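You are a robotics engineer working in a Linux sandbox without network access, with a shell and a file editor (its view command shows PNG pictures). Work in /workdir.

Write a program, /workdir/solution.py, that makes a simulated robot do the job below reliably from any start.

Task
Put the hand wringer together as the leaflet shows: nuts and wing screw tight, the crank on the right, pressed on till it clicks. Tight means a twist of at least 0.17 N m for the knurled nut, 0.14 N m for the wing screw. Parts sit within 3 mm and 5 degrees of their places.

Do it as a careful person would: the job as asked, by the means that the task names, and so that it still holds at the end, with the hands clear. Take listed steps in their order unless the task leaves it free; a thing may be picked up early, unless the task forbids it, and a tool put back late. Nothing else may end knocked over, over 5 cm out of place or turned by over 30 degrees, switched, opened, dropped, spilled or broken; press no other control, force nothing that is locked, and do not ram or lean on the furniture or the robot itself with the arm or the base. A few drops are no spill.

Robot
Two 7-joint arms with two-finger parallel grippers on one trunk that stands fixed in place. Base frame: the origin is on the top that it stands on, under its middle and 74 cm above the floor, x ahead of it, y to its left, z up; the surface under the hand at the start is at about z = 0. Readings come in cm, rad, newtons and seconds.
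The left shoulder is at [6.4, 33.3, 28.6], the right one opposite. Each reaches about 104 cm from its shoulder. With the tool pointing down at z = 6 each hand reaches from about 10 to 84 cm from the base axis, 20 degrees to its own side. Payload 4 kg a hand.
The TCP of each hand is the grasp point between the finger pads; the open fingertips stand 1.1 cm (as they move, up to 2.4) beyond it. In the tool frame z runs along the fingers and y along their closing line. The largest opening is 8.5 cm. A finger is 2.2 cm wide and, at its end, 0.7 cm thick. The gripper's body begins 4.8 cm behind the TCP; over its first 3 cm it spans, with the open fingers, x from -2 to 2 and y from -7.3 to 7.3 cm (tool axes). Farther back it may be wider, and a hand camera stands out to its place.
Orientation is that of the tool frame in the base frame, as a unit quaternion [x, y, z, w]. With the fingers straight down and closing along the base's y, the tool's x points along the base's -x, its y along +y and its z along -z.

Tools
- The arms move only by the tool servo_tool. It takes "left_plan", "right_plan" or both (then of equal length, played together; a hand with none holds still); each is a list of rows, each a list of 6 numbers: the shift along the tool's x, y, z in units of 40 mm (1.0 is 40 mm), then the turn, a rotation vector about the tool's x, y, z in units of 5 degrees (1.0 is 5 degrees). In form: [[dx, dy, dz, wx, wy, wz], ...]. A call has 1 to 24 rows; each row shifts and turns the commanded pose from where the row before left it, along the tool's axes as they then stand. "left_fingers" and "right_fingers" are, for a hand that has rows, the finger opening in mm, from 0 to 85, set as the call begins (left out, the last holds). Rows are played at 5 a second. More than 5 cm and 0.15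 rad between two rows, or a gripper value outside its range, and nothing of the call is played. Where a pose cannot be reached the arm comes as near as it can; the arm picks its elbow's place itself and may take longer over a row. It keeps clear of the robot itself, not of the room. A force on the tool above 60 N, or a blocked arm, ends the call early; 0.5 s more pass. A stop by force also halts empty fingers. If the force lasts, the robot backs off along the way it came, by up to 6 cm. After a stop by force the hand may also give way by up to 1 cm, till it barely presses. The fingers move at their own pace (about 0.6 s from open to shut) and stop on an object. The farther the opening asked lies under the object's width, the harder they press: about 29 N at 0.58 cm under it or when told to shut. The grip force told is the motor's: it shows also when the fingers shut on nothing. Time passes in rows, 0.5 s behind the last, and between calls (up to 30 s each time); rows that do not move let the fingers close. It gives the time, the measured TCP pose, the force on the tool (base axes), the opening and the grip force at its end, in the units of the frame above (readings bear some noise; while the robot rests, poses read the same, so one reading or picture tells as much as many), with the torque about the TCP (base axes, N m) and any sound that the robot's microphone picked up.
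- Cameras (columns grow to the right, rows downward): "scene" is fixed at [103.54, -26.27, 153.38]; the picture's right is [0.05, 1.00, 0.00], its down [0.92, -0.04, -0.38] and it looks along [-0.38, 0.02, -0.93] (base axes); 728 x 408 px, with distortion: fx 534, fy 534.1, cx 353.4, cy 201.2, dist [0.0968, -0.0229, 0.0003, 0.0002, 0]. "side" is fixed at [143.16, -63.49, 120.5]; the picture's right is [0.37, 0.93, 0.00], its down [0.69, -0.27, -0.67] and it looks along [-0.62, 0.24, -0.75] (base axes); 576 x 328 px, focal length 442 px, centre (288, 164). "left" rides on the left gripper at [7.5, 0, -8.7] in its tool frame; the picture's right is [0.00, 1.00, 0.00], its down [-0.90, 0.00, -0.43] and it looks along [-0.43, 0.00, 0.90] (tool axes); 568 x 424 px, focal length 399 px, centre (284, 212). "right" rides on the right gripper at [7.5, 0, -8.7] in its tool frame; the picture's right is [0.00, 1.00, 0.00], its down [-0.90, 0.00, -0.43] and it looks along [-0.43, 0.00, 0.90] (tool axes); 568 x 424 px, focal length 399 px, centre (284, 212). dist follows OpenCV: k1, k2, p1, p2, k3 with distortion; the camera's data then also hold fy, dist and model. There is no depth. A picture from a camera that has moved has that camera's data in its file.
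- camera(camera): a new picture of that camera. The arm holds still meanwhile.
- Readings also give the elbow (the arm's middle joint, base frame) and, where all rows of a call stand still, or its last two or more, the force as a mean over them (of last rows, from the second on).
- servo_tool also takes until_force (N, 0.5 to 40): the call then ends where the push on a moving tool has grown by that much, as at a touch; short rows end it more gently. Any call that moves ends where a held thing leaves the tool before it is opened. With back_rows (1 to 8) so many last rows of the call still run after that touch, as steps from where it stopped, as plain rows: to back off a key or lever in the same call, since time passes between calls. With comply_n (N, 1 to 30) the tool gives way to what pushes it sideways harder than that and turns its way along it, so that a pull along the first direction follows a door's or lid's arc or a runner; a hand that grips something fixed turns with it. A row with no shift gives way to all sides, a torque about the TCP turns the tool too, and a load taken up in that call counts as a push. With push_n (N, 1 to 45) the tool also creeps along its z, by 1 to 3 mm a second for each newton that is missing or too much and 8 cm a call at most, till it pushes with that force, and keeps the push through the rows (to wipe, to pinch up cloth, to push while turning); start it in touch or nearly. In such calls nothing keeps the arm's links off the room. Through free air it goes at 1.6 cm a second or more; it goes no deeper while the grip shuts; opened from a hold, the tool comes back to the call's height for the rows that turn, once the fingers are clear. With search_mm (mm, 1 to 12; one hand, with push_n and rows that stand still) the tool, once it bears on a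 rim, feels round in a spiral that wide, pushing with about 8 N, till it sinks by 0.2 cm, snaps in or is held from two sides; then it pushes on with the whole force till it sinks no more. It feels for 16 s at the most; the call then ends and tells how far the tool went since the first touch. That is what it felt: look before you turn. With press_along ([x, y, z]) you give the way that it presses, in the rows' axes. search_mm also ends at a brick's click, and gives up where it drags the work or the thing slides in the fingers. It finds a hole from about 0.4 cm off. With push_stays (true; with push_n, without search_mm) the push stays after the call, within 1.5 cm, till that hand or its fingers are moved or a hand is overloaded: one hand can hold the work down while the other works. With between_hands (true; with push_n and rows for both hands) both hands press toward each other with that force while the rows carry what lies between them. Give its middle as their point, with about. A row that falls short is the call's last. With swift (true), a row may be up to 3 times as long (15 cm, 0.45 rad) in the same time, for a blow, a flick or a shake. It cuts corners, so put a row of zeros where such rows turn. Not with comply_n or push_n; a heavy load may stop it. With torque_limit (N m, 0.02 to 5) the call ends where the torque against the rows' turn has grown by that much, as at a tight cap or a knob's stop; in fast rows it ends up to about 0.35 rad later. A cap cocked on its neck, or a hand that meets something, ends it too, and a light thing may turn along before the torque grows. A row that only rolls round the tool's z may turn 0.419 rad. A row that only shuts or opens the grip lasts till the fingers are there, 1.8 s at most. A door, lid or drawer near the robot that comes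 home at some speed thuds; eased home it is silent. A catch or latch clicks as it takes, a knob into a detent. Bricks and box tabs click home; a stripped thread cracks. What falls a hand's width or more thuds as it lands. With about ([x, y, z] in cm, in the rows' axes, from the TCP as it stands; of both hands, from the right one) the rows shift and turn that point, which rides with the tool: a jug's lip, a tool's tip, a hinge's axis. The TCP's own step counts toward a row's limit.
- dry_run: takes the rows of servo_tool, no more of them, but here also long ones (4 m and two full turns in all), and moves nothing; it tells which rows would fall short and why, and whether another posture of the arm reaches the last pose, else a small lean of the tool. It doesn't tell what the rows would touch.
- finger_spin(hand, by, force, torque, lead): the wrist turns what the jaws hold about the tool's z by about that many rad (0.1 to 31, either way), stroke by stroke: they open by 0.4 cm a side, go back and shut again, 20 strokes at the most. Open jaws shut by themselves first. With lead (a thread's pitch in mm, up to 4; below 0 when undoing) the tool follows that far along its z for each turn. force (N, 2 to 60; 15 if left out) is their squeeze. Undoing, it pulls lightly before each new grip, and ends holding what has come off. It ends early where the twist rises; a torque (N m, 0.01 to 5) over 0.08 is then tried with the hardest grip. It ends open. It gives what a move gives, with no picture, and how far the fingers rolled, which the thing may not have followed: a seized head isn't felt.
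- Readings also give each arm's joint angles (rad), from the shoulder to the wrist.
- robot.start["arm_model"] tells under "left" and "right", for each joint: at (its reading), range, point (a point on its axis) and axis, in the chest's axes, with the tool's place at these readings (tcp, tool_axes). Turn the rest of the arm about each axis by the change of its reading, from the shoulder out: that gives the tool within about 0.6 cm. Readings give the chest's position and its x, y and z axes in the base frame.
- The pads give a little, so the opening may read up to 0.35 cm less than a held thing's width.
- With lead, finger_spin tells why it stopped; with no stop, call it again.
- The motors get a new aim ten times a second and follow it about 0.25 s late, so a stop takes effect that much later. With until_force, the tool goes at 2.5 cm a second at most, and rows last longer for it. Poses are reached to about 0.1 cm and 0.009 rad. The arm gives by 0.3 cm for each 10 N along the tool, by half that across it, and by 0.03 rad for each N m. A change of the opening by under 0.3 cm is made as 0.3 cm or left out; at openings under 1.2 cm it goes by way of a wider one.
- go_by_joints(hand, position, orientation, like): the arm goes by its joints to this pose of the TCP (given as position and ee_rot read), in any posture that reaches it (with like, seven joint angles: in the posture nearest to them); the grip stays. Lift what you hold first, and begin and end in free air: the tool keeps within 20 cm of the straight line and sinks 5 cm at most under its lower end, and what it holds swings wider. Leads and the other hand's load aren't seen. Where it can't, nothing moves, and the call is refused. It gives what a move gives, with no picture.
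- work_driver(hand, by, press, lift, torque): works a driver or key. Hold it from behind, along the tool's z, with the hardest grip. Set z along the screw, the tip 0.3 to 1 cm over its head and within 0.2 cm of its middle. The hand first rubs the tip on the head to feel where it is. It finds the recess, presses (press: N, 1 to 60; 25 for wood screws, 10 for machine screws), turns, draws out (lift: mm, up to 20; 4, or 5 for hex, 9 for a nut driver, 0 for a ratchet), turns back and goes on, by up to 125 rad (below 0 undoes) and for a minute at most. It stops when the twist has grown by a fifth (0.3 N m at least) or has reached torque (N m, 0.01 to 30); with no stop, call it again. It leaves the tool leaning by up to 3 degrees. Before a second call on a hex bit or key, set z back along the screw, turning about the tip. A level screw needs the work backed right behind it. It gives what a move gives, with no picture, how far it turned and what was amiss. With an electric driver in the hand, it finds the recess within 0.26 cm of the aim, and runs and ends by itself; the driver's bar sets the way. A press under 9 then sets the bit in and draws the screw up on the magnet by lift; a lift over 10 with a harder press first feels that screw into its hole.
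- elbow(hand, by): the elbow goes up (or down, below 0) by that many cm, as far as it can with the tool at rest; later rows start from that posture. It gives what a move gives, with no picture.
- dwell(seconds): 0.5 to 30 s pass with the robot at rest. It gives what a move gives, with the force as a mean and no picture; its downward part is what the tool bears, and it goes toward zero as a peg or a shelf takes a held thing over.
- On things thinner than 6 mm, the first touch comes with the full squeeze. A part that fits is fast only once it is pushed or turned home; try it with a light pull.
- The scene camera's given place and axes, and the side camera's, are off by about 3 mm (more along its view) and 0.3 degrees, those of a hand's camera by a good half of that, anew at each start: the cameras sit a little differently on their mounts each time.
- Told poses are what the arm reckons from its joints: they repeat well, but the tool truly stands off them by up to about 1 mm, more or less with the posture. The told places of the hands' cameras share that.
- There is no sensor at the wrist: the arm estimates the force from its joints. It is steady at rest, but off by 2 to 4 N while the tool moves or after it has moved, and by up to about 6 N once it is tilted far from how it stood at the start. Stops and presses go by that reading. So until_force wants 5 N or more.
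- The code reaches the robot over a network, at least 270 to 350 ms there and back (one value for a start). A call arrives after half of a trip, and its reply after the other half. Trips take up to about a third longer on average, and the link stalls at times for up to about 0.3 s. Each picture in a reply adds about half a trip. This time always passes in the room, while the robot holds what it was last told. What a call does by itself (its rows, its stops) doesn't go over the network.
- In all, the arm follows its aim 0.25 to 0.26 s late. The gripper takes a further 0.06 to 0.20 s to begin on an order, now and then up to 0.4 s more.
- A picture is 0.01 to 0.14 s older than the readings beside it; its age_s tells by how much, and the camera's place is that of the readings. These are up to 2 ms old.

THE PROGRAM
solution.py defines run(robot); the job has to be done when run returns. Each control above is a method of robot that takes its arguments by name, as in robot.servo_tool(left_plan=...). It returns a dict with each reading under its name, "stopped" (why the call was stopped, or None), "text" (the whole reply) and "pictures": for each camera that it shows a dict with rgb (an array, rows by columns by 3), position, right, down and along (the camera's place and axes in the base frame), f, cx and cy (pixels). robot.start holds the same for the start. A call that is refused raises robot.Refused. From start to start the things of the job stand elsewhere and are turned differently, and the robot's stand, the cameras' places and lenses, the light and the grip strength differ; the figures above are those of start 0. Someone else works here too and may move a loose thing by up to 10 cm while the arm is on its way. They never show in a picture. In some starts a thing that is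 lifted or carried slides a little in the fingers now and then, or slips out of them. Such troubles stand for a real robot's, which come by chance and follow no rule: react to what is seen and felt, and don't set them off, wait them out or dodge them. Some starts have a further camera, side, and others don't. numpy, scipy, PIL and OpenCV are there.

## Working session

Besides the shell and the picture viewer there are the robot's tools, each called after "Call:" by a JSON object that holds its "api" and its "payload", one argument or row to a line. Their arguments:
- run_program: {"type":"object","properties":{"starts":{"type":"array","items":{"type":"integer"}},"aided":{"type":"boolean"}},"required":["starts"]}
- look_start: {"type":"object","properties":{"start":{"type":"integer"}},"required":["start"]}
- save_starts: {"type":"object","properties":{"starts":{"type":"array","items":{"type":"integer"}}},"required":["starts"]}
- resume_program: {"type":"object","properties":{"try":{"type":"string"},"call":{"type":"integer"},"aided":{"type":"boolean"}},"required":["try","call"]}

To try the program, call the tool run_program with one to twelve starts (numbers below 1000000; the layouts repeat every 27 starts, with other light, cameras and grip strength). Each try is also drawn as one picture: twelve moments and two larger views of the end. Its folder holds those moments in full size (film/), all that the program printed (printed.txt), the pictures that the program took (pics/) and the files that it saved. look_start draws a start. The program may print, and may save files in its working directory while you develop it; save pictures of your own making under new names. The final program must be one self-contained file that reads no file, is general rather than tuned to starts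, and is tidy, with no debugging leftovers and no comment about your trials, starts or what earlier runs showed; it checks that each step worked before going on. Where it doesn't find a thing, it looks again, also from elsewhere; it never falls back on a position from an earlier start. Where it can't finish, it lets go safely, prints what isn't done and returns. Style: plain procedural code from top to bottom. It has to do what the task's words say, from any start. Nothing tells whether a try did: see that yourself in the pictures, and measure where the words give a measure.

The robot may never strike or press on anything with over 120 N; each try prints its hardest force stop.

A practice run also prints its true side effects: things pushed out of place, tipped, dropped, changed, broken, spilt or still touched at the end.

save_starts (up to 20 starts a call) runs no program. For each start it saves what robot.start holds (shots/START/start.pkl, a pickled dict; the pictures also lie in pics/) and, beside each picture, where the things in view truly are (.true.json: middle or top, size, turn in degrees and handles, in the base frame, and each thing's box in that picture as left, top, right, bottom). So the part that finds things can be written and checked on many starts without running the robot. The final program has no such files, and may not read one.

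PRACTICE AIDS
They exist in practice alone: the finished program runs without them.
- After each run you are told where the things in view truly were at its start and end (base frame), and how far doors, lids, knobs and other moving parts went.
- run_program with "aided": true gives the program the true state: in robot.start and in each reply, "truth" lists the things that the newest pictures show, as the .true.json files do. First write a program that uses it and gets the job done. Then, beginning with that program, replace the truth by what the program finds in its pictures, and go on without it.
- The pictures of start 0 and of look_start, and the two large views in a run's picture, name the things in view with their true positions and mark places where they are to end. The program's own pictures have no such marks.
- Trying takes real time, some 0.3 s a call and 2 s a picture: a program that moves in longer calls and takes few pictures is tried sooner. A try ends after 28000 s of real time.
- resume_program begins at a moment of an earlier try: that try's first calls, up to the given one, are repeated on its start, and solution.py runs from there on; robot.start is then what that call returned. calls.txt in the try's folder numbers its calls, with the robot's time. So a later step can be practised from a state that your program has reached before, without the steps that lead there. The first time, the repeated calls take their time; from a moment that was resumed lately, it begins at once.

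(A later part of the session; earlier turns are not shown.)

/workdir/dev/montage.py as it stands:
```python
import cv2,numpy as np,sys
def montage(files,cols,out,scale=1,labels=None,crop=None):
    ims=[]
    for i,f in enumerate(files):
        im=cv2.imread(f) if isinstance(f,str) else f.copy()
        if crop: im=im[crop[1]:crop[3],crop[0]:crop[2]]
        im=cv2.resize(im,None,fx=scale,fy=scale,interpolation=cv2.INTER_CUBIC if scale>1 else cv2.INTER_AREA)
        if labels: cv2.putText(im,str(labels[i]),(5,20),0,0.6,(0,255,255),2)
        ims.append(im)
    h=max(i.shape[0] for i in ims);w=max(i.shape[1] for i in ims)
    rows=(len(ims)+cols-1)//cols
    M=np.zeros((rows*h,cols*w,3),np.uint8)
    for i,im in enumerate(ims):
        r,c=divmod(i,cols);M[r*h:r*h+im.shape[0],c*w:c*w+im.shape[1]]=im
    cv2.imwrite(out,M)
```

View /workdir/v/m0.png

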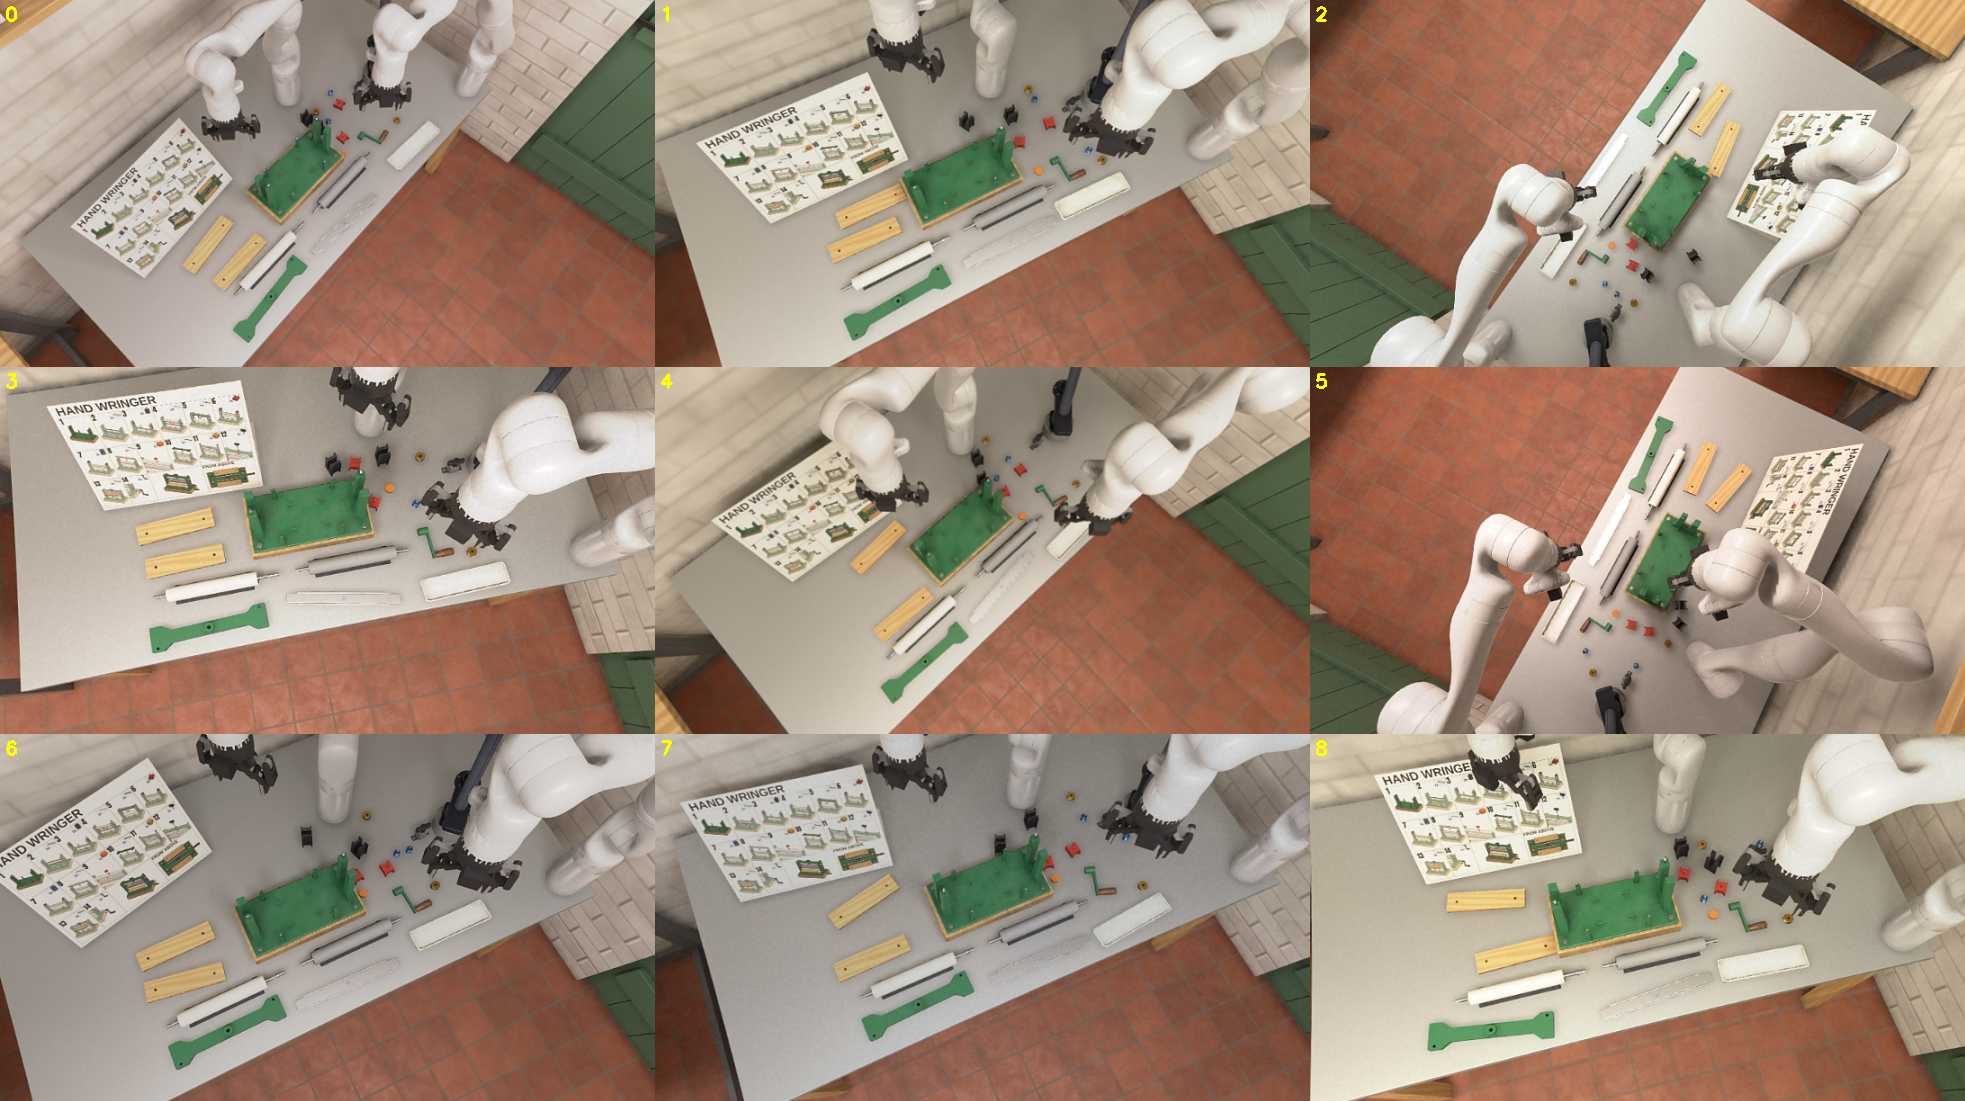

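View /workdir/v/m1.png

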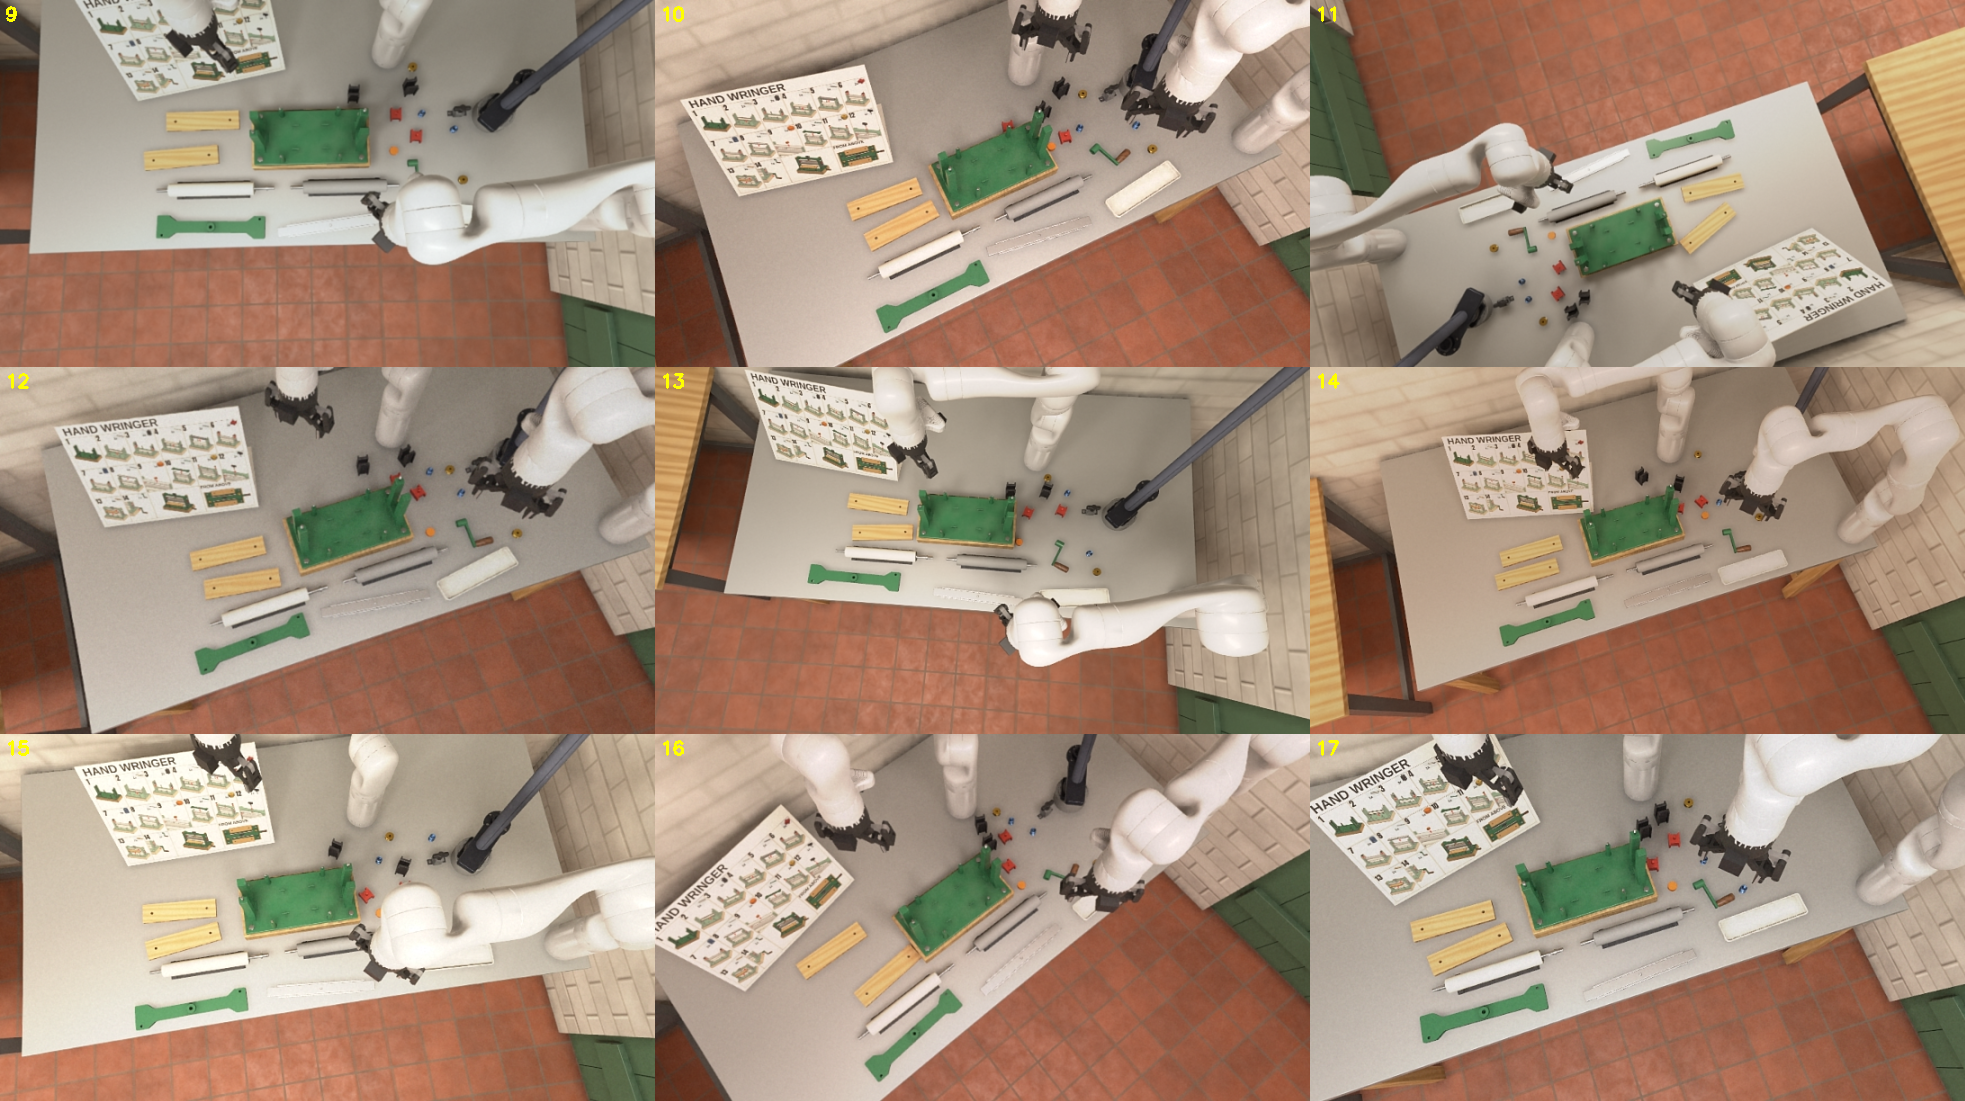

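View /workdir/v/m2.png

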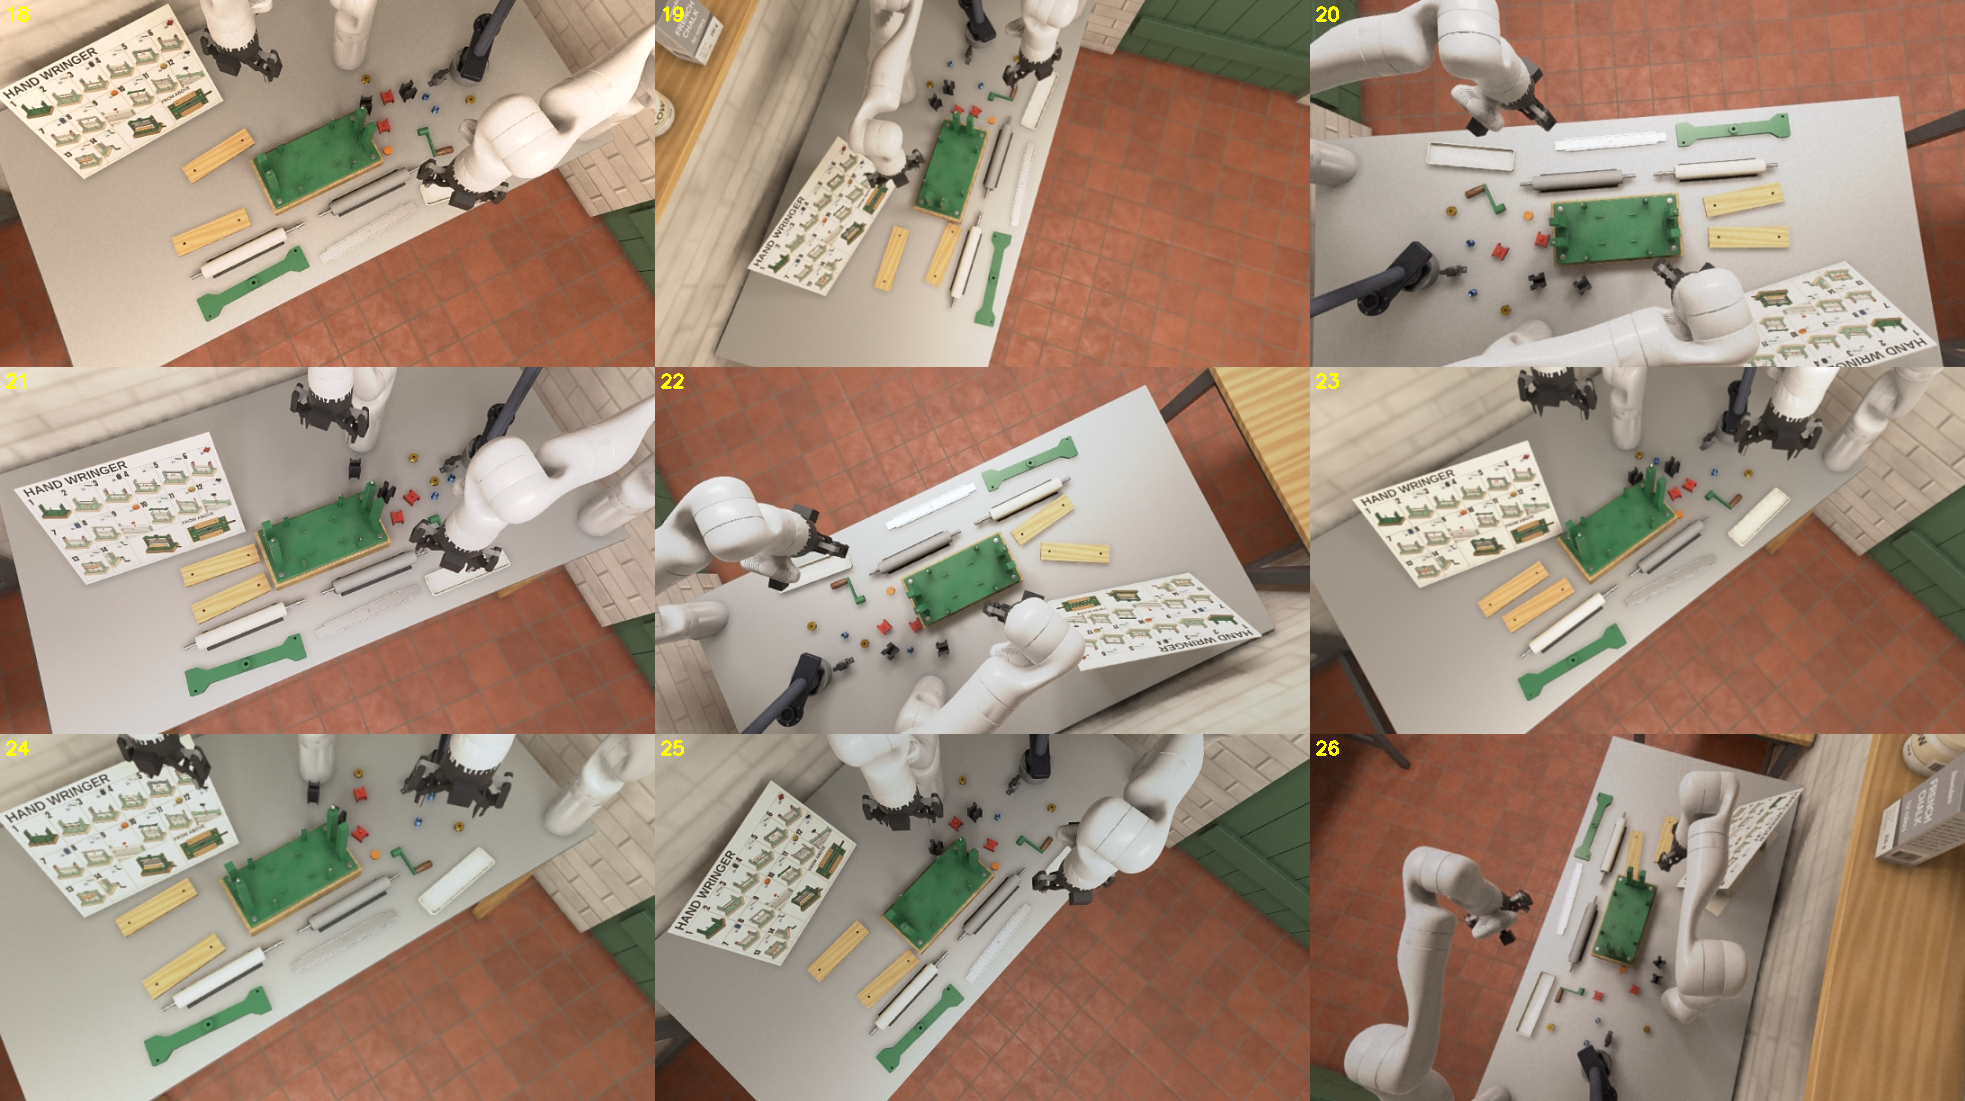

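```bash
cd /workdir; cat > dev/truth.py <<'E'
import json,glob,numpy as np,pickle
def things(s):
    out=[]
    for f in sorted(glob.glob(f'/workdir/shots/{s}/pics/*.true.json')):
        for t in json.load(open(f))['things']:
            if not any(o['name']==t['name'] and np.allclose(o.get('centre',o.get('top')),t.get('centre',t.get('top')),atol=.2) for o in out): out.append(t)
    return out
E
python3 -c "
import sys;sys.path.insert(0,'dev')
from truth import *
import collections
D=collections.defaultdict(list)
for s in range(27):
    T=things(s)
    d=pickle.load(open(f'shots/{s}/start.pkl','rb'))
    print(s,len(T),list(d['pictures']),d['left_position'],d['right_position'],d['left_ee_rot'],d['right_ee_rot'],d['chest position'],d['pictures']['scene']['position'],d['pictures']['scene']['rgb'].shape,d['pictures']['scene']['f'],d['pictures']['right']['rgb'].shape,d['pictures']['right']['f'], d['pictures']['right'].get('dist'))
    for t in T: D[t['name']].append((s,t))
for n,L in D.items():
    c=np.array([t['centre'] for s,t in L]);y=np.array([t['yaw'] for s,t in L])
    print(n,len(L),c.min(0),c.max(0),y.min(),y.max(),set(tuple(t['size']) for s,t in L),set(t['tilt'] for s,t in L),set(k for s,t in L for k in t))
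"
```

```text
0 16 ['scene', 'right', 'left', 'side'] [37.04, -6.7, 41.11] [42.41, -46.24, 38.07] [-0.001, 1.0, 0.0, 0.0] [0.0, 1.0, -0.001, 0.0] [0.01, 0.01, 28.58] [103.54 -26.27 153.38] (408, 728, 3) 534.0 (424, 568, 3) 398.9 None
1 16 ['scene', 'right', 'left', 'side'] [37.45, -3.46, 45.39] [32.66, -43.35, 43.38] [0.0, 1.0, 0.0, 0.0] [-0.001, 1.0, 0.0, 0.0] [-0.01, -0.02, 28.57] [ 74.25 -16.51 120.77] (408, 728, 3) 474.2 (424, 568, 3) 398.9 None
2 16 ['scene', 'right', 'left', 'side'] [45.8, -3.49, 37.28] [42.73, -55.84, 35.74] [0.0, 1.0, 0.0, 0.0] [0.001, 1.0, 0.001, -0.001] [0.0, 0.01, 28.58] [ 42.73 -17.81 121.41] (408, 728, 3) 381.5 (424, 568, 3) 398.9 None
3 16 ['scene', 'right', 'left', 'side'] [37.57, -1.11, 44.52] [27.62, -25.54, 44.33] [0.0, 1.0, -0.001, 0.0] [-0.001, 1.0, 0.0, 0.0] [0.01, 0.01, 28.58] [ 70.49  -7.55 124.13] (408, 728, 3) 540.7 (424, 568, 3) 398.9 None
4 16 ['scene', 'right', 'left', 'side'] [45.88, -2.42, 40.06] [42.57, -44.18, 39.95] [0.001, 1.0, -0.002, -0.003] [0.0, 1.0, 0.0, 0.001] [-0.01, 0.01, 28.58] [ 72.54 -26.09 123.14] (408, 728, 3) 433.5 (424, 568, 3) 398.9 None
5 16 ['scene', 'right', 'left', 'side'] [45.97, -0.99, 39.73] [32.77, -32.22, 43.63] [0.0, 1.0, 0.0, 0.0] [-0.001, 1.0, 0.0, -0.001] [-0.01, 0.02, 28.57] [ 34.15 -16.34 125.8 ] (408, 728, 3) 392.3 (424, 568, 3) 398.9 None
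6 16 ['scene', 'right', 'left', 'side'] [37.63, -0.71, 45.4] [30.15, -45.19, 41.6] [0.0, 1.0, 0.0, 0.0] [0.001, 1.0, 0.0, 0.0] [0.01, -0.0, 28.59] [ 75.77 -13.14 121.22] (408, 728, 3) 520.2 (424, 568, 3) 398.9 None
7 16 ['scene', 'right', 'left', 'side'] [37.43, -4.16, 45.44] [38.67, -49.35, 40.32] [-0.002, 1.0, -0.001, 0.001] [0.0, 1.0, -0.001, -0.001] [-0.0, 0.0, 28.57] [ 87.51 -17.32 126.94] (408, 728, 3) 540.7 (424, 568, 3) 398.9 None
8 16 ['scene', 'right', 'left', 'side'] [37.68, -0.21, 45.38] [39.47, -54.0, 36.36] [-0.001, 1.0, 0.0, 0.0] [0.0, 1.0, 0.0, 0.0] [-0.0, -0.01, 28.59] [ 77.39  -3.15 119.06] (408, 728, 3) 540.7 (424, 568, 3) 398.9 None
9 16 ['scene', 'right', 'left', 'side'] [45.91, -2.84, 36.29] [45.48, -51.34, 37.65] [-0.001, 1.0, -0.001, -0.001] [0.0, 1.0, 0.0, 0.0] [0.01, 0.01, 28.58] [ 57.05 -11.46 119.87] (408, 728, 3) 484.6 (424, 568, 3) 398.9 None
10 16 ['scene', 'right', 'left', 'side'] [37.58, -1.6, 45.46] [27.81, -25.36, 44.32] [0.0, 1.0, -0.001, 0.0] [0.001, 1.0, 0.0, 0.0] [-0.01, -0.0, 28.59] [ 88.17 -18.96 128.  ] (408, 728, 3) 540.7 (424, 568, 3) 398.9 None
11 16 ['scene', 'right', 'left', 'side'] [45.24, -8.11, 32.42] [36.4, -53.17, 36.82] [0.0, 1.0, 0.0, 0.0] [-0.001, 1.0, 0.0, -0.001] [0.0, 0.0, 28.58] [ 43.6  -31.15 129.2 ] (408, 728, 3) 435.8 (424, 568, 3) 398.9 None
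12 16 ['scene', 'right', 'left', 'side'] [37.41, -3.94, 45.42] [34.65, -46.72, 36.55] [0.0, 1.0, 0.0, 0.0] [0.0, 1.0, 0.0, 0.0] [0.01, -0.01, 28.59] [ 83.72 -17.56 127.5 ] (408, 728, 3) 540.7 (424, 568, 3) 398.9 None
13 16 ['scene', 'right', 'left', 'side'] [54.14, 4.58, 34.54] [45.01, -43.67, 35.82] [0.0, 1.0, 0.0, 0.0] [-0.001, 1.0, -0.001, 0.001] [0.02, 0.03, 28.56] [ 62.68  -1.49 130.26] (408, 728, 3) 442.5 (424, 568, 3) 398.9 None
14 16 ['scene', 'right', 'left', 'side'] [37.57, -1.47, 44.93] [44.95, -50.58, 35.74] [0.0, 1.0, 0.0, 0.0] [0.001, 1.0, -0.001, 0.0] [-0.01, 0.0, 28.57] [ 93.21  -4.07 151.58] (408, 728, 3) 540.7 (424, 568, 3) 398.9 None
15 16 ['scene', 'right', 'left', 'side'] [45.72, -4.91, 37.17] [33.46, -50.74, 40.72] [-0.002, 1.0, 0.001, 0.0] [0.0, 1.0, 0.0, 0.0] [-0.01, 0.01, 28.58] [ 62.75  -7.64 122.59] (408, 728, 3) 494.2 (424, 568, 3) 398.9 None
16 16 ['scene', 'right', 'left', 'side'] [45.99, -0.51, 39.99] [39.8, -48.5, 40.34] [-0.001, 1.0, -0.001, 0.0] [-0.001, 1.0, -0.001, 0.001] [-0.0, 0.01, 28.58] [ 76.96 -20.81 126.52] (408, 728, 3) 503.8 (424, 568, 3) 398.9 None
17 16 ['scene', 'right', 'left', 'side'] [37.58, -1.84, 44.4] [41.85, -46.59, 40.02] [0.0, 1.0, 0.0, 0.0] [-0.001, 1.0, 0.0, 0.0] [0.01, 0.01, 28.57] [ 73.47  -2.14 117.85] (408, 728, 3) 540.7 (424, 568, 3) 398.9 None
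18 16 ['scene', 'right', 'left', 'side'] [45.88, -2.22, 38.96] [36.41, -46.64, 40.6] [0.001, 1.0, 0.0, 0.0] [-0.002, 1.0, 0.0, 0.002] [-0.01, 0.01, 28.58] [ 72.7  -19.5  128.13] (408, 728, 3) 540.7 (424, 568, 3) 398.9 None
19 16 ['scene', 'right', 'left', 'side'] [37.08, -6.16, 45.44] [42.3, -46.29, 36.73] [0.0, 1.0, 0.0, 0.001] [0.0, 1.0, 0.0, 0.001] [-0.0, -0.02, 28.58] [ 76.52 -42.83 158.62] (408, 728, 3) 540.7 (424, 568, 3) 398.9 None
20 16 ['scene', 'right', 'left', 'side'] [45.74, -4.94, 37.77] [39.63, -48.61, 37.73] [0.0, 1.0, 0.0, 0.0] [0.0, 1.0, 0.0, 0.0] [0.0, 0.0, 28.58] [ 39.03 -35.46 125.42] (408, 728, 3) 540.7 (424, 568, 3) 398.9 None
21 16 ['scene', 'right', 'left', 'side'] [45.75, -4.77, 37.89] [31.18, -33.74, 40.79] [0.0, 1.0, 0.0, 0.001] [-0.001, 1.0, 0.001, 0.0] [-0.0, -0.02, 28.59] [ 79.78 -15.97 122.86] (408, 728, 3) 540.7 (424, 568, 3) 398.9 None
22 16 ['scene', 'right', 'left', 'side'] [37.56, -2.63, 45.42] [36.5, -45.02, 43.52] [0.001, 1.0, -0.001, 0.0] [0.0, 1.0, -0.001, 0.001] [0.01, 0.01, 28.58] [ 40.33 -33.7  133.43] (408, 728, 3) 499.0 (424, 568, 3) 398.9 None
23 16 ['scene', 'right', 'left', 'side'] [37.6, -0.99, 45.39] [33.52, -42.7, 45.31] [0.0, 1.0, 0.0, 0.0] [0.0, 1.0, 0.001, 0.001] [-0.01, 0.01, 28.57] [ 90.64 -21.82 120.34] (408, 728, 3) 487.8 (424, 568, 3) 398.9 None
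24 16 ['scene', 'right', 'left', 'side'] [37.52, -2.7, 45.35] [39.72, -51.12, 38.65] [-0.002, 1.0, -0.001, -0.001] [0.0, 1.0, 0.0, -0.001] [-0.01, 0.01, 28.58] [ 83.88 -13.28 116.7 ] (408, 728, 3) 540.7 (424, 568, 3) 398.9 None
25 16 ['scene', 'right', 'left', 'side'] [45.97, -2.01, 40.11] [31.34, -33.65, 42.29] [0.0, 1.0, 0.0, 0.0] [0.0, 1.0, 0.0, 0.0] [0.01, -0.01, 28.58] [ 63.23 -21.45 122.07] (408, 728, 3) 455.4 (424, 568, 3) 398.9 None
26 16 ['scene', 'right', 'left', 'side'] [45.97, -1.74, 41.76] [39.5, -48.65, 39.96] [-0.001, 1.0, -0.001, 0.0] [-0.001, 1.0, 0.0, 0.0] [0.02, -0.01, 28.58] [ 14.07 -19.21 127.51] (408, 728, 3) 386.7 (424, 568, 3) 398.9 None
drip pan 27 [26.2  4.7  0.8] [36.5 12.   0.8] 126.0 145.0 {(22.0, 5.8, 1.6)} {0} {'tilt', 'centre', 'name', 'box', 'size', 'foot_top_z', 'yaw'}
bearing block 54 [  9.1 -36.9   2.8] [ 24.9 -13.7   2.8] 97.0 175.0 {(2.9, 3.6, 5.6)} {0} {'tilt', 'centre', 'name', 'size', 'foot_top_z', 'yaw'}
long roller 27 [ 67.3 -40.2   2.2] [ 67.3 -40.2   2.2] -135.0 -135.0 {(3.6, 3.6, 31.6)} {90} {'tilt', 'centre', 'name', 'box', 'size', 'foot_top_z', 'yaw'}
short roller 27 [ 42.6 -15.4   2.2] [ 42.6 -15.4   2.2] -135.0 -135.0 {(3.6, 3.6, 29.6)} {90} {'tilt', 'centre', 'name', 'box', 'size', 'foot_top_z', 'yaw'}
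pressure block 54 [ 11.2 -31.3   1.5] [27.  -9.5  1.5] 103.0 166.0 {(2.9, 3.6, 3.0)} {0} {'tilt', 'centre', 'name', 'size', 'foot_top_z', 'yaw'}
coil spring 54 [  0.9 -23.6   1.1] [23.3  6.6  1.1] 98.0 172.0 {(1.8, 1.7, 2.2)} {0} {'tilt', 'centre', 'name', 'size', 'foot_top_z', 'yaw'}
pressure bar 27 [ 51.7 -17.8   0.8] [57.1 -9.6  0.8] 124.0 142.0 {(29.0, 3.4, 1.5)} {0} {'tilt', 'centre', 'name', 'box', 'size', 'foot_top_z', 'yaw'}
thrust pad 27 [ 19.8 -21.9   0.5] [31.9 -7.9  0.5] 111.0 167.0 {(2.4, 2.3, 1.0)} {0} {'tilt', 'centre', 'name', 'box', 'size', 'foot_top_z', 'yaw'}
top bar 27 [ 74.3 -40.6   1. ] [ 79.7 -34.    1. ] 127.0 140.0 {(29.0, 6.2, 2.0)} {0} {'tilt', 'centre', 'name', 'box', 'size', 'foot_top_z', 'yaw'}
feed board 54 [ 44.3 -63.5   0.6] [ 68.9 -46.    0.6] 107.0 156.0 {(20.0, 5.2, 1.1)} {0} {'tilt', 'centre', 'name', 'box', 'size', 'foot_top_z', 'yaw'}
knurled nut 54 [  1.6 -28.1   0.8] [23.3 10.2  0.8] 97.0 175.0 {(2.5, 2.5, 1.6)} {0} {'tilt', 'centre', 'name', 'size', 'foot_top_z', 'yaw'}
```

```bash
cd /workdir; cat > dev/geo.py <<'E'
import numpy as np,cv2,json,pickle
def loadpic(path):
    d=json.load(open(path.replace('.png','.json')))
    d={k:(np.array(v,float) if isinstance(v,list) else v) for k,v in d.items()}
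    d['rgb']=cv2.imread(path)[:,:,::-1].copy()
    return d
def KD(p):
    K=np.array([[p['f'],0,p['cx']],[0,p.get('fy',p['f']),p['cy']],[0,0,1.]])
    return K,np.array(p.get('dist',np.zeros(5)),float)
def axes(p): return np.array([p['right'],p['down'],p['along']])
def ray(p,uv):
    K,D=KD(p)
    n=cv2.undistortPoints(np.array(uv,float).reshape(-1,1,2),K,D).reshape(-1,2)
    d=np.c_[n,np.ones(len(n))]@axes(p)
    return d/np.linalg.norm(d,axis=1)[:,None]
def proj(p,P):
    K,D=KD(p)
    c=(np.array(P,float).reshape(-1,3)-p['position'])@axes(p).T
    return cv2.projectPoints(c,np.zeros(3),np.zeros(3),K,D)[0].reshape(-1,2)
def onplane(p,uv,z):
    d=ray(p,uv);t=(z-p['position'][2])/d[:,2]
    return p['position']+d*t[:,None]
def tri(obs):
    A=np.zeros((3,3));b=np.zeros(3)
    for p,uv in obs:
        d=ray(p,uv)[0];M=np.eye(3)-np.outer(d,d);A+=M;b+=M@p['position']
    X=np.linalg.solve(A,b)
    return X,[float(np.linalg.norm(proj(p,X)[0]-uv)) for p,uv in obs]
E
python3 -c "
import sys;sys.path.insert(0,'dev')
from montage import *
montage(['shots/0/pics/000_scene.png','shots/0/pics/000_side.png'],1,'v/a.png',2)
"
```

```text
(no output)
```

View /workdir/v/a.png

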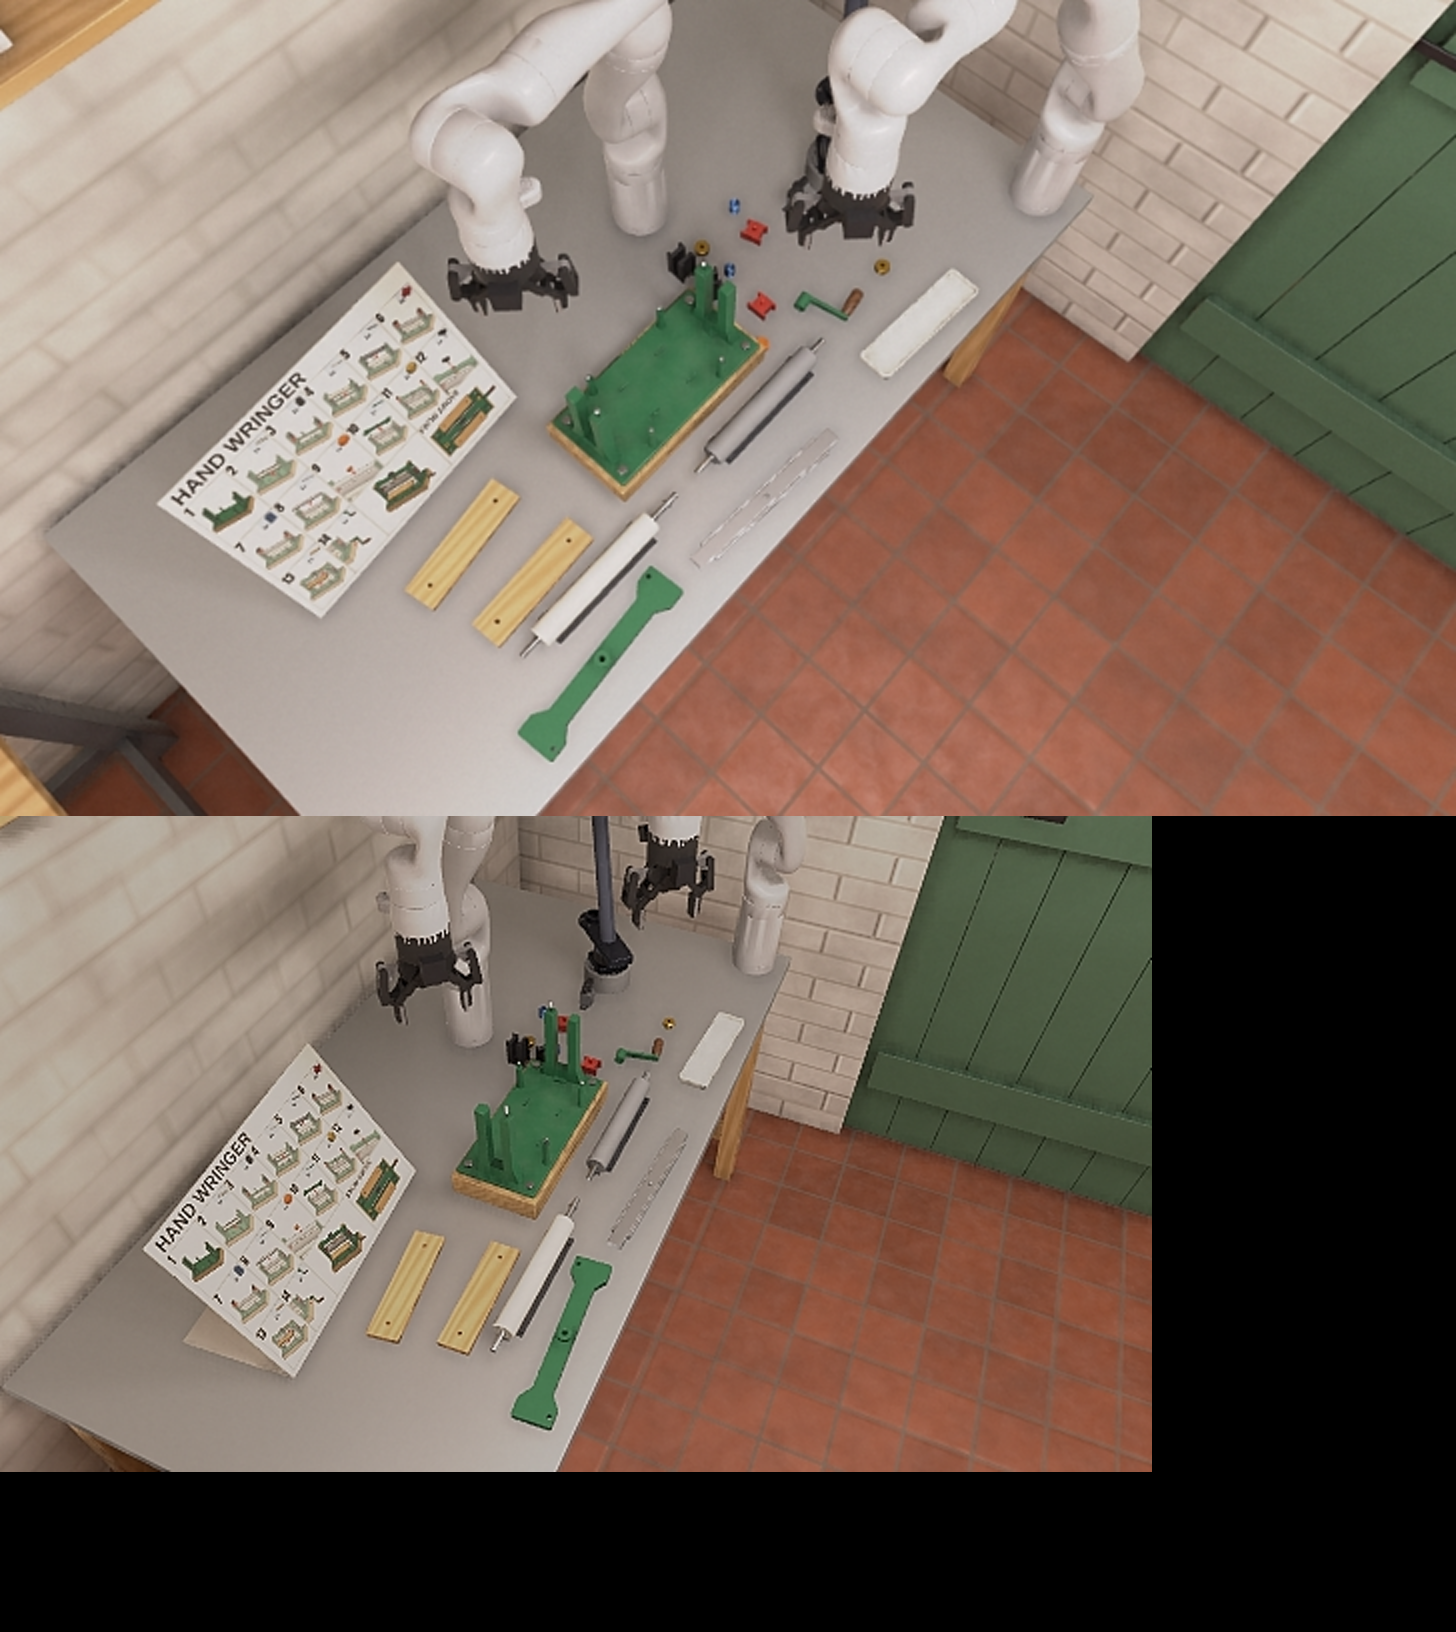

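```bash
cd /workdir; python3 -c "
import sys;sys.path.insert(0,'dev')
from geo import *
a=loadpic('shots/0/pics/000_scene.png');b=loadpic('shots/0/pics/000_side.png')
for n,p,q in [('TL',(158,503),(144,1248)),('TR',(399,263),(307,1044)),('BR',(517,397),(415,1172)),('BL',(320,617),(292,1376)),('stud1',(704,264),(550,1004)),('stud2',(597,411),(507,1108)),('c',(625,487),(535,1203))]:
    print(n,tri([(a,np.array(p)/2-.25),(b,(np.array(q)-[0,816])/2-.25)]))
"
```

```text
TL (array([ 61.5375973 , -90.98396523,  26.69069311]), [1.3268307897984666, 1.2255812071471688])
TR (array([ 29.09878292, -64.59078986,  26.15245082]), [1.0187617235081987, 0.8515202161742169])
BR (array([ 38.13397649, -53.03786517,  -0.50395895]), [0.7633558860015522, 0.6559594110274548])
BL (array([ 70.86666696, -79.73006803,   0.61120545]), [1.4725749234613135, 1.3981010525965636])
stud1 (array([ 28.49785383, -23.33337907,  21.60073066]), [0.5715344236288465, 0.44611852050450623])
stud2 (array([ 50.27298495, -38.48966545,  22.0834073 ]), [0.5355310601797483, 0.44377921771176215])
c (array([ 54.62866116, -36.22038133,   2.38518126]), [0.30352454156074327, 0.25050172276379645])
```

```bash
cd /workdir; cat > solution.py <<'E'
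import numpy as np, os, sys
from scipy.spatial.transform import Rotation as Rot
S={}
def pose(h):
    r=S['r']; return np.array(r[h+'_position'],float), Rot.from_quat(r[h+'_ee_rot']).as_matrix()
def rows_to(p0,R0,p1,R1,step=4.0,turn=0.14):
    w=Rot.from_matrix(R0.T@R1).as_rotvec()
    n=int(max(1,np.ceil(np.linalg.norm(p1-p0)/step),np.ceil(np.linalg.norm(w)/turn)))
    rows=[];R=R0
    for i in range(n):
        rows.append(list(R.T@(p1-p0)/n/4)+list(np.degrees(w/n)/5)); R=R@Rot.from_rotvec(w/n).as_matrix()
    return rows
def move(robot,h,p,R):
    for k in range(2):
        p0,R0=pose(h)
        rows=rows_to(p0,R0,np.array(p,float),R)
        for i in range(0,len(rows),24):
            S['r']=robot.servo_tool(**{h+'_plan':rows[i:i+24]})
            if S['r']['stopped']: print('STOP',S['r']['text'])
        e=np.linalg.norm(pose(h)[0]-p)
        print('move',np.round(p,1),'err',np.round(pose(h)[0]-p,2),list(S['r'].get('pictures',{})),S['r'][h+'_joint angles'])
        if e<0.5: break
CP=np.array([7.5,0,-8.7]); CR=np.array([[0,1,0],[-0.9026,0,-0.4304],[-0.4304,0,0.9026]])
def campose(pos,along,down):
    along=along/np.linalg.norm(along); down=down-along*(down@along); down/=np.linalg.norm(down)
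    W=np.array([np.cross(down,along),down,along])
    R=Rot.from_matrix(W.T@CR).as_matrix()
    return pos-R@CP,R
def run(robot):
    S['r']=robot.start
    print(os.getcwd(),os.path.exists('/workdir/dev'),sys.version,[a for a in dir(robot) if not a.startswith('_')])
    print(robot.start.get('truth'))
    TL=np.array([61.5,-91,26.5]);TR=np.array([29.1,-64.6,26.3]);BL=np.array([70.7,-79.6,0.2])
    u=TR-TL;v=BL-TL;n=np.cross(v,u);n/=np.linalg.norm(n)
    p,R=campose(TL+.5*u+.5*v+n*38,-n+np.array([0,0,-.1]),-v)
    print(robot.dry_run(right_plan=rows_to(*pose('right'),p,R,100,10))['text'])
    move(robot,'right',p,R)
    print(S['r']['text'])
    r=robot.camera(camera='right');print(r['text'])
    for j,b in enumerate([.25,.52,.80]):
        for a in ([.17,.5,.83] if j%2==0 else [.83,.5,.17]):
            d=n+np.array([0,0,[0,.1,.45][j]]);d/=np.linalg.norm(d)
            p,R=campose(TL+a*u+(b)*v+d*17,-d,-v)
            p=p+v/30*2
            move(robot,'right',p,R)
            robot.camera(camera='right')
E
```

```text
(no output)
```

Call:
{"api": "run_program", "payload": {
  "starts": [0],
  "aided": true
}}

```text
start 0: the program ran to its end; ended at 26 s after 31 calls; force stops 0; side effects: none; picture: runs/003_start0/film.png
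truly, at the start (base frame, cm): drip pan middle [29.6, 10.6, 0.8], turned 131.0 degrees; bearing block middle [22.1, -22.1, 2.8], turned 104.0 degrees; bearing block middle [17.7, -26.6, 2.8], turned 131.0 degrees; long roller middle [67.3, -40.2, 2.2], turned -135.0 degrees; short roller middle [42.6, -15.4, 2.2], turned -135.0 degrees; pressure block middle [25.1, -14.1, 1.5], turned 134.0 degrees; pressure block middle [11.4, -14.4, 1.5], turned 150.0 degrees; coil spring middle [18.4, -18.8, 1.1], turned 100.0 degrees; coil spring middle [6.5, -17.4, 1.1], turned 159.0 degrees; pressure bar middle [56.9, -15.7, 0.8], turned 131.0 degrees; thrust pad middle [31.7, -14.6, 0.5], turned 167.0 degrees; top bar middle [79.4, -40.2, 1.0], turned 140.0 degrees; feed board middle [67.7, -50.0, 0.6], turned 138.0 degrees; feed board middle [61.5, -60.3, 0.6], turned 144.0 degrees; knurled nut middle [14.1, -23.1, 0.8], turned 156.0 degrees; knurled nut middle [19.1, 5.8, 0.8], turned 148.0 degrees
truly, at the end (base frame, cm): drip pan middle [29.6, 10.6, 0.8], turned 131.0 degrees; bearing block middle [22.1, -22.1, 2.8], turned 104.0 degrees; bearing block middle [17.7, -26.6, 2.8], turned 131.0 degrees; long roller middle [67.3, -40.2, 2.2], turned -135.0 degrees; short roller middle [42.6, -15.4, 2.2], turned -135.0 degrees; pressure block middle [25.1, -14.1, 1.5], turned 134.0 degrees; pressure block middle [11.4, -14.4, 1.5], turned 150.0 degrees; coil spring middle [18.4, -18.8, 1.1], turned 100.0 degrees; coil spring middle [6.5, -17.4, 1.1], turned 159.0 degrees; pressure bar middle [56.9, -15.7, 0.8], turned 131.0 degrees; thrust pad middle [31.7, -14.6, 0.5], turned 167.0 degrees; top bar middle [79.4, -40.2, 1.0], turned 140.0 degrees; feed board middle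 [67.7, -50.0, 0.6], turned 138.0 degrees; feed board middle [61.5, -60.3, 0.6], turned 144.0 degrees; knurled nut middle [14.1, -23.1, 0.8], turned 156.0 degrees; knurled nut middle [19.1, 5.8, 0.8], turned 148.0 degrees
 [17.9, 17.41, 65.81]
right_position: [51.14, -49.7, 34.02]
right_ee_rot: [0.427, 0.895, -0.118, 0.055]
right_ft_force: [-0.9, 0.4, 0.5]
right_moment: [-0.18, -0.04, 0.12]
right_width: 8.53
right_finger_force: 0.1
right_joint angles: [0.572, 0.822, 1.721, 1.368, -0.693, 1.604, -3.061]
right_elbow: [33.01, -17.11, 56.71]
right hand out of reach, approached as far as the arm can: row 1 (row 1: the arm would meet the other arm; short by 1.5 cm and 0.14 rad)
right joints allow a turn about the tool's z of: [0.0, -6.283]
chest position: [0.01, 0.01, 28.58]
chest axes: [[1.0, 0.0, 0.0], [0.0, 1.0, 0.0], [0.0, 0.0, 1.0]]
taken
move [ 61.2 -80.   23.7] err [-10.11  30.24  10.34] [] [0.571, 0.822, 1.719, 1.368, -0.693, 1.604, -3.06]
move [ 61.2 -80.   23.7] err [-10.11  30.24  10.35] [] [0.571, 0.822, 1.719, 1.368, -0.693, 1.604, -3.06]
move [ 50.5 -71.3  23.6] err [ 0.58 21.53 10.42] [] [0.571, 0.822, 1.719, 1.368, -0.693, 1.604, -3.06]
move [ 50.5 -71.3  23.6] err [ 0.59 21.53 10.42] [] [0.571, 0.822, 1.719, 1.368, -0.693, 1.604, -3.06]
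move [ 39.9 -62.6  23.5] err [11.28 12.82 10.48] [] [0.571, 0.822, 1.719, 1.368, -0.693, 1.604, -3.06]
move [ 39.9 -62.6  23.5] err [11.28 12.82 10.48] [] [0.571, 0.822, 1.719, 1.368, -0.693, 1.604, -3.06]
move [ 42.  -59.9  16.7] err [ 9.09 10.1  17.29] [] [0.571, 0.822, 1.719, 1.368, -0.693, 1.604, -3.06]
move [ 42.  -59.9  16.7] err [ 9.08 10.1  17.29] [] [0.571, 0.822, 1.719, 1.368, -0.693, 1.604, -3.06]
move [ 52.7 -68.6  16.8] err [-1.6  18.82 17.23] [] [0.571, 0.822, 1.719, 1.368, -0.693, 1.604, -3.06]
move [ 52.7 -68.6  16.8] err [-1.6  18.82 17.23] [] [0.571, 0.822, 1.719, 1.368, -0.693, 1.604, -3.06]
move [ 63.4 -77.3  16.8] err [-12.29  27.53  17.16] [] [0.571, 0.822, 1.719, 1.368, -0.693, 1.604, -3.06]
move [ 63.4 -77.3  16.8] err [-12.29  27.53  17.16] [] [0.571, 0.822, 1.719, 1.368, -0.693, 1.604, -3.06]
move [ 65.1 -75.2  10.1] err [-13.99  25.43  23.95] [] [0.571, 0.822, 1.719, 1.368, -0.693, 1.604, -3.06]
move [ 65.1 -75.2  10.1] err [-13.99  25.43  23.95] [] [0.571, 0.822, 1.719, 1.368, -0.693, 1.604, -3.06]
move [ 54.4 -66.5  10. ] err [-3.29 16.71 24.01] [] [0.571, 0.822, 1.719, 1.368, -0.693, 1.604, -3.06]
move [ 54.4 -66.5  10. ] err [-3.29 16.71 24.01] [] [0.571, 0.822, 1.719, 1.368, -0.693, 1.604, -3.06]
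move [ 43.7 -57.8   9.9] err [ 7.4   8.   24.08] [] [0.571, 0.822, 1.719, 1.368, -0.693, 1.604, -3.06]
move [ 43.7 -57.8   9.9] err [ 7.4   8.   24.08] [] [0.571, 0.822, 1.719, 1.368, -0.693, 1.604, -3.06]
```

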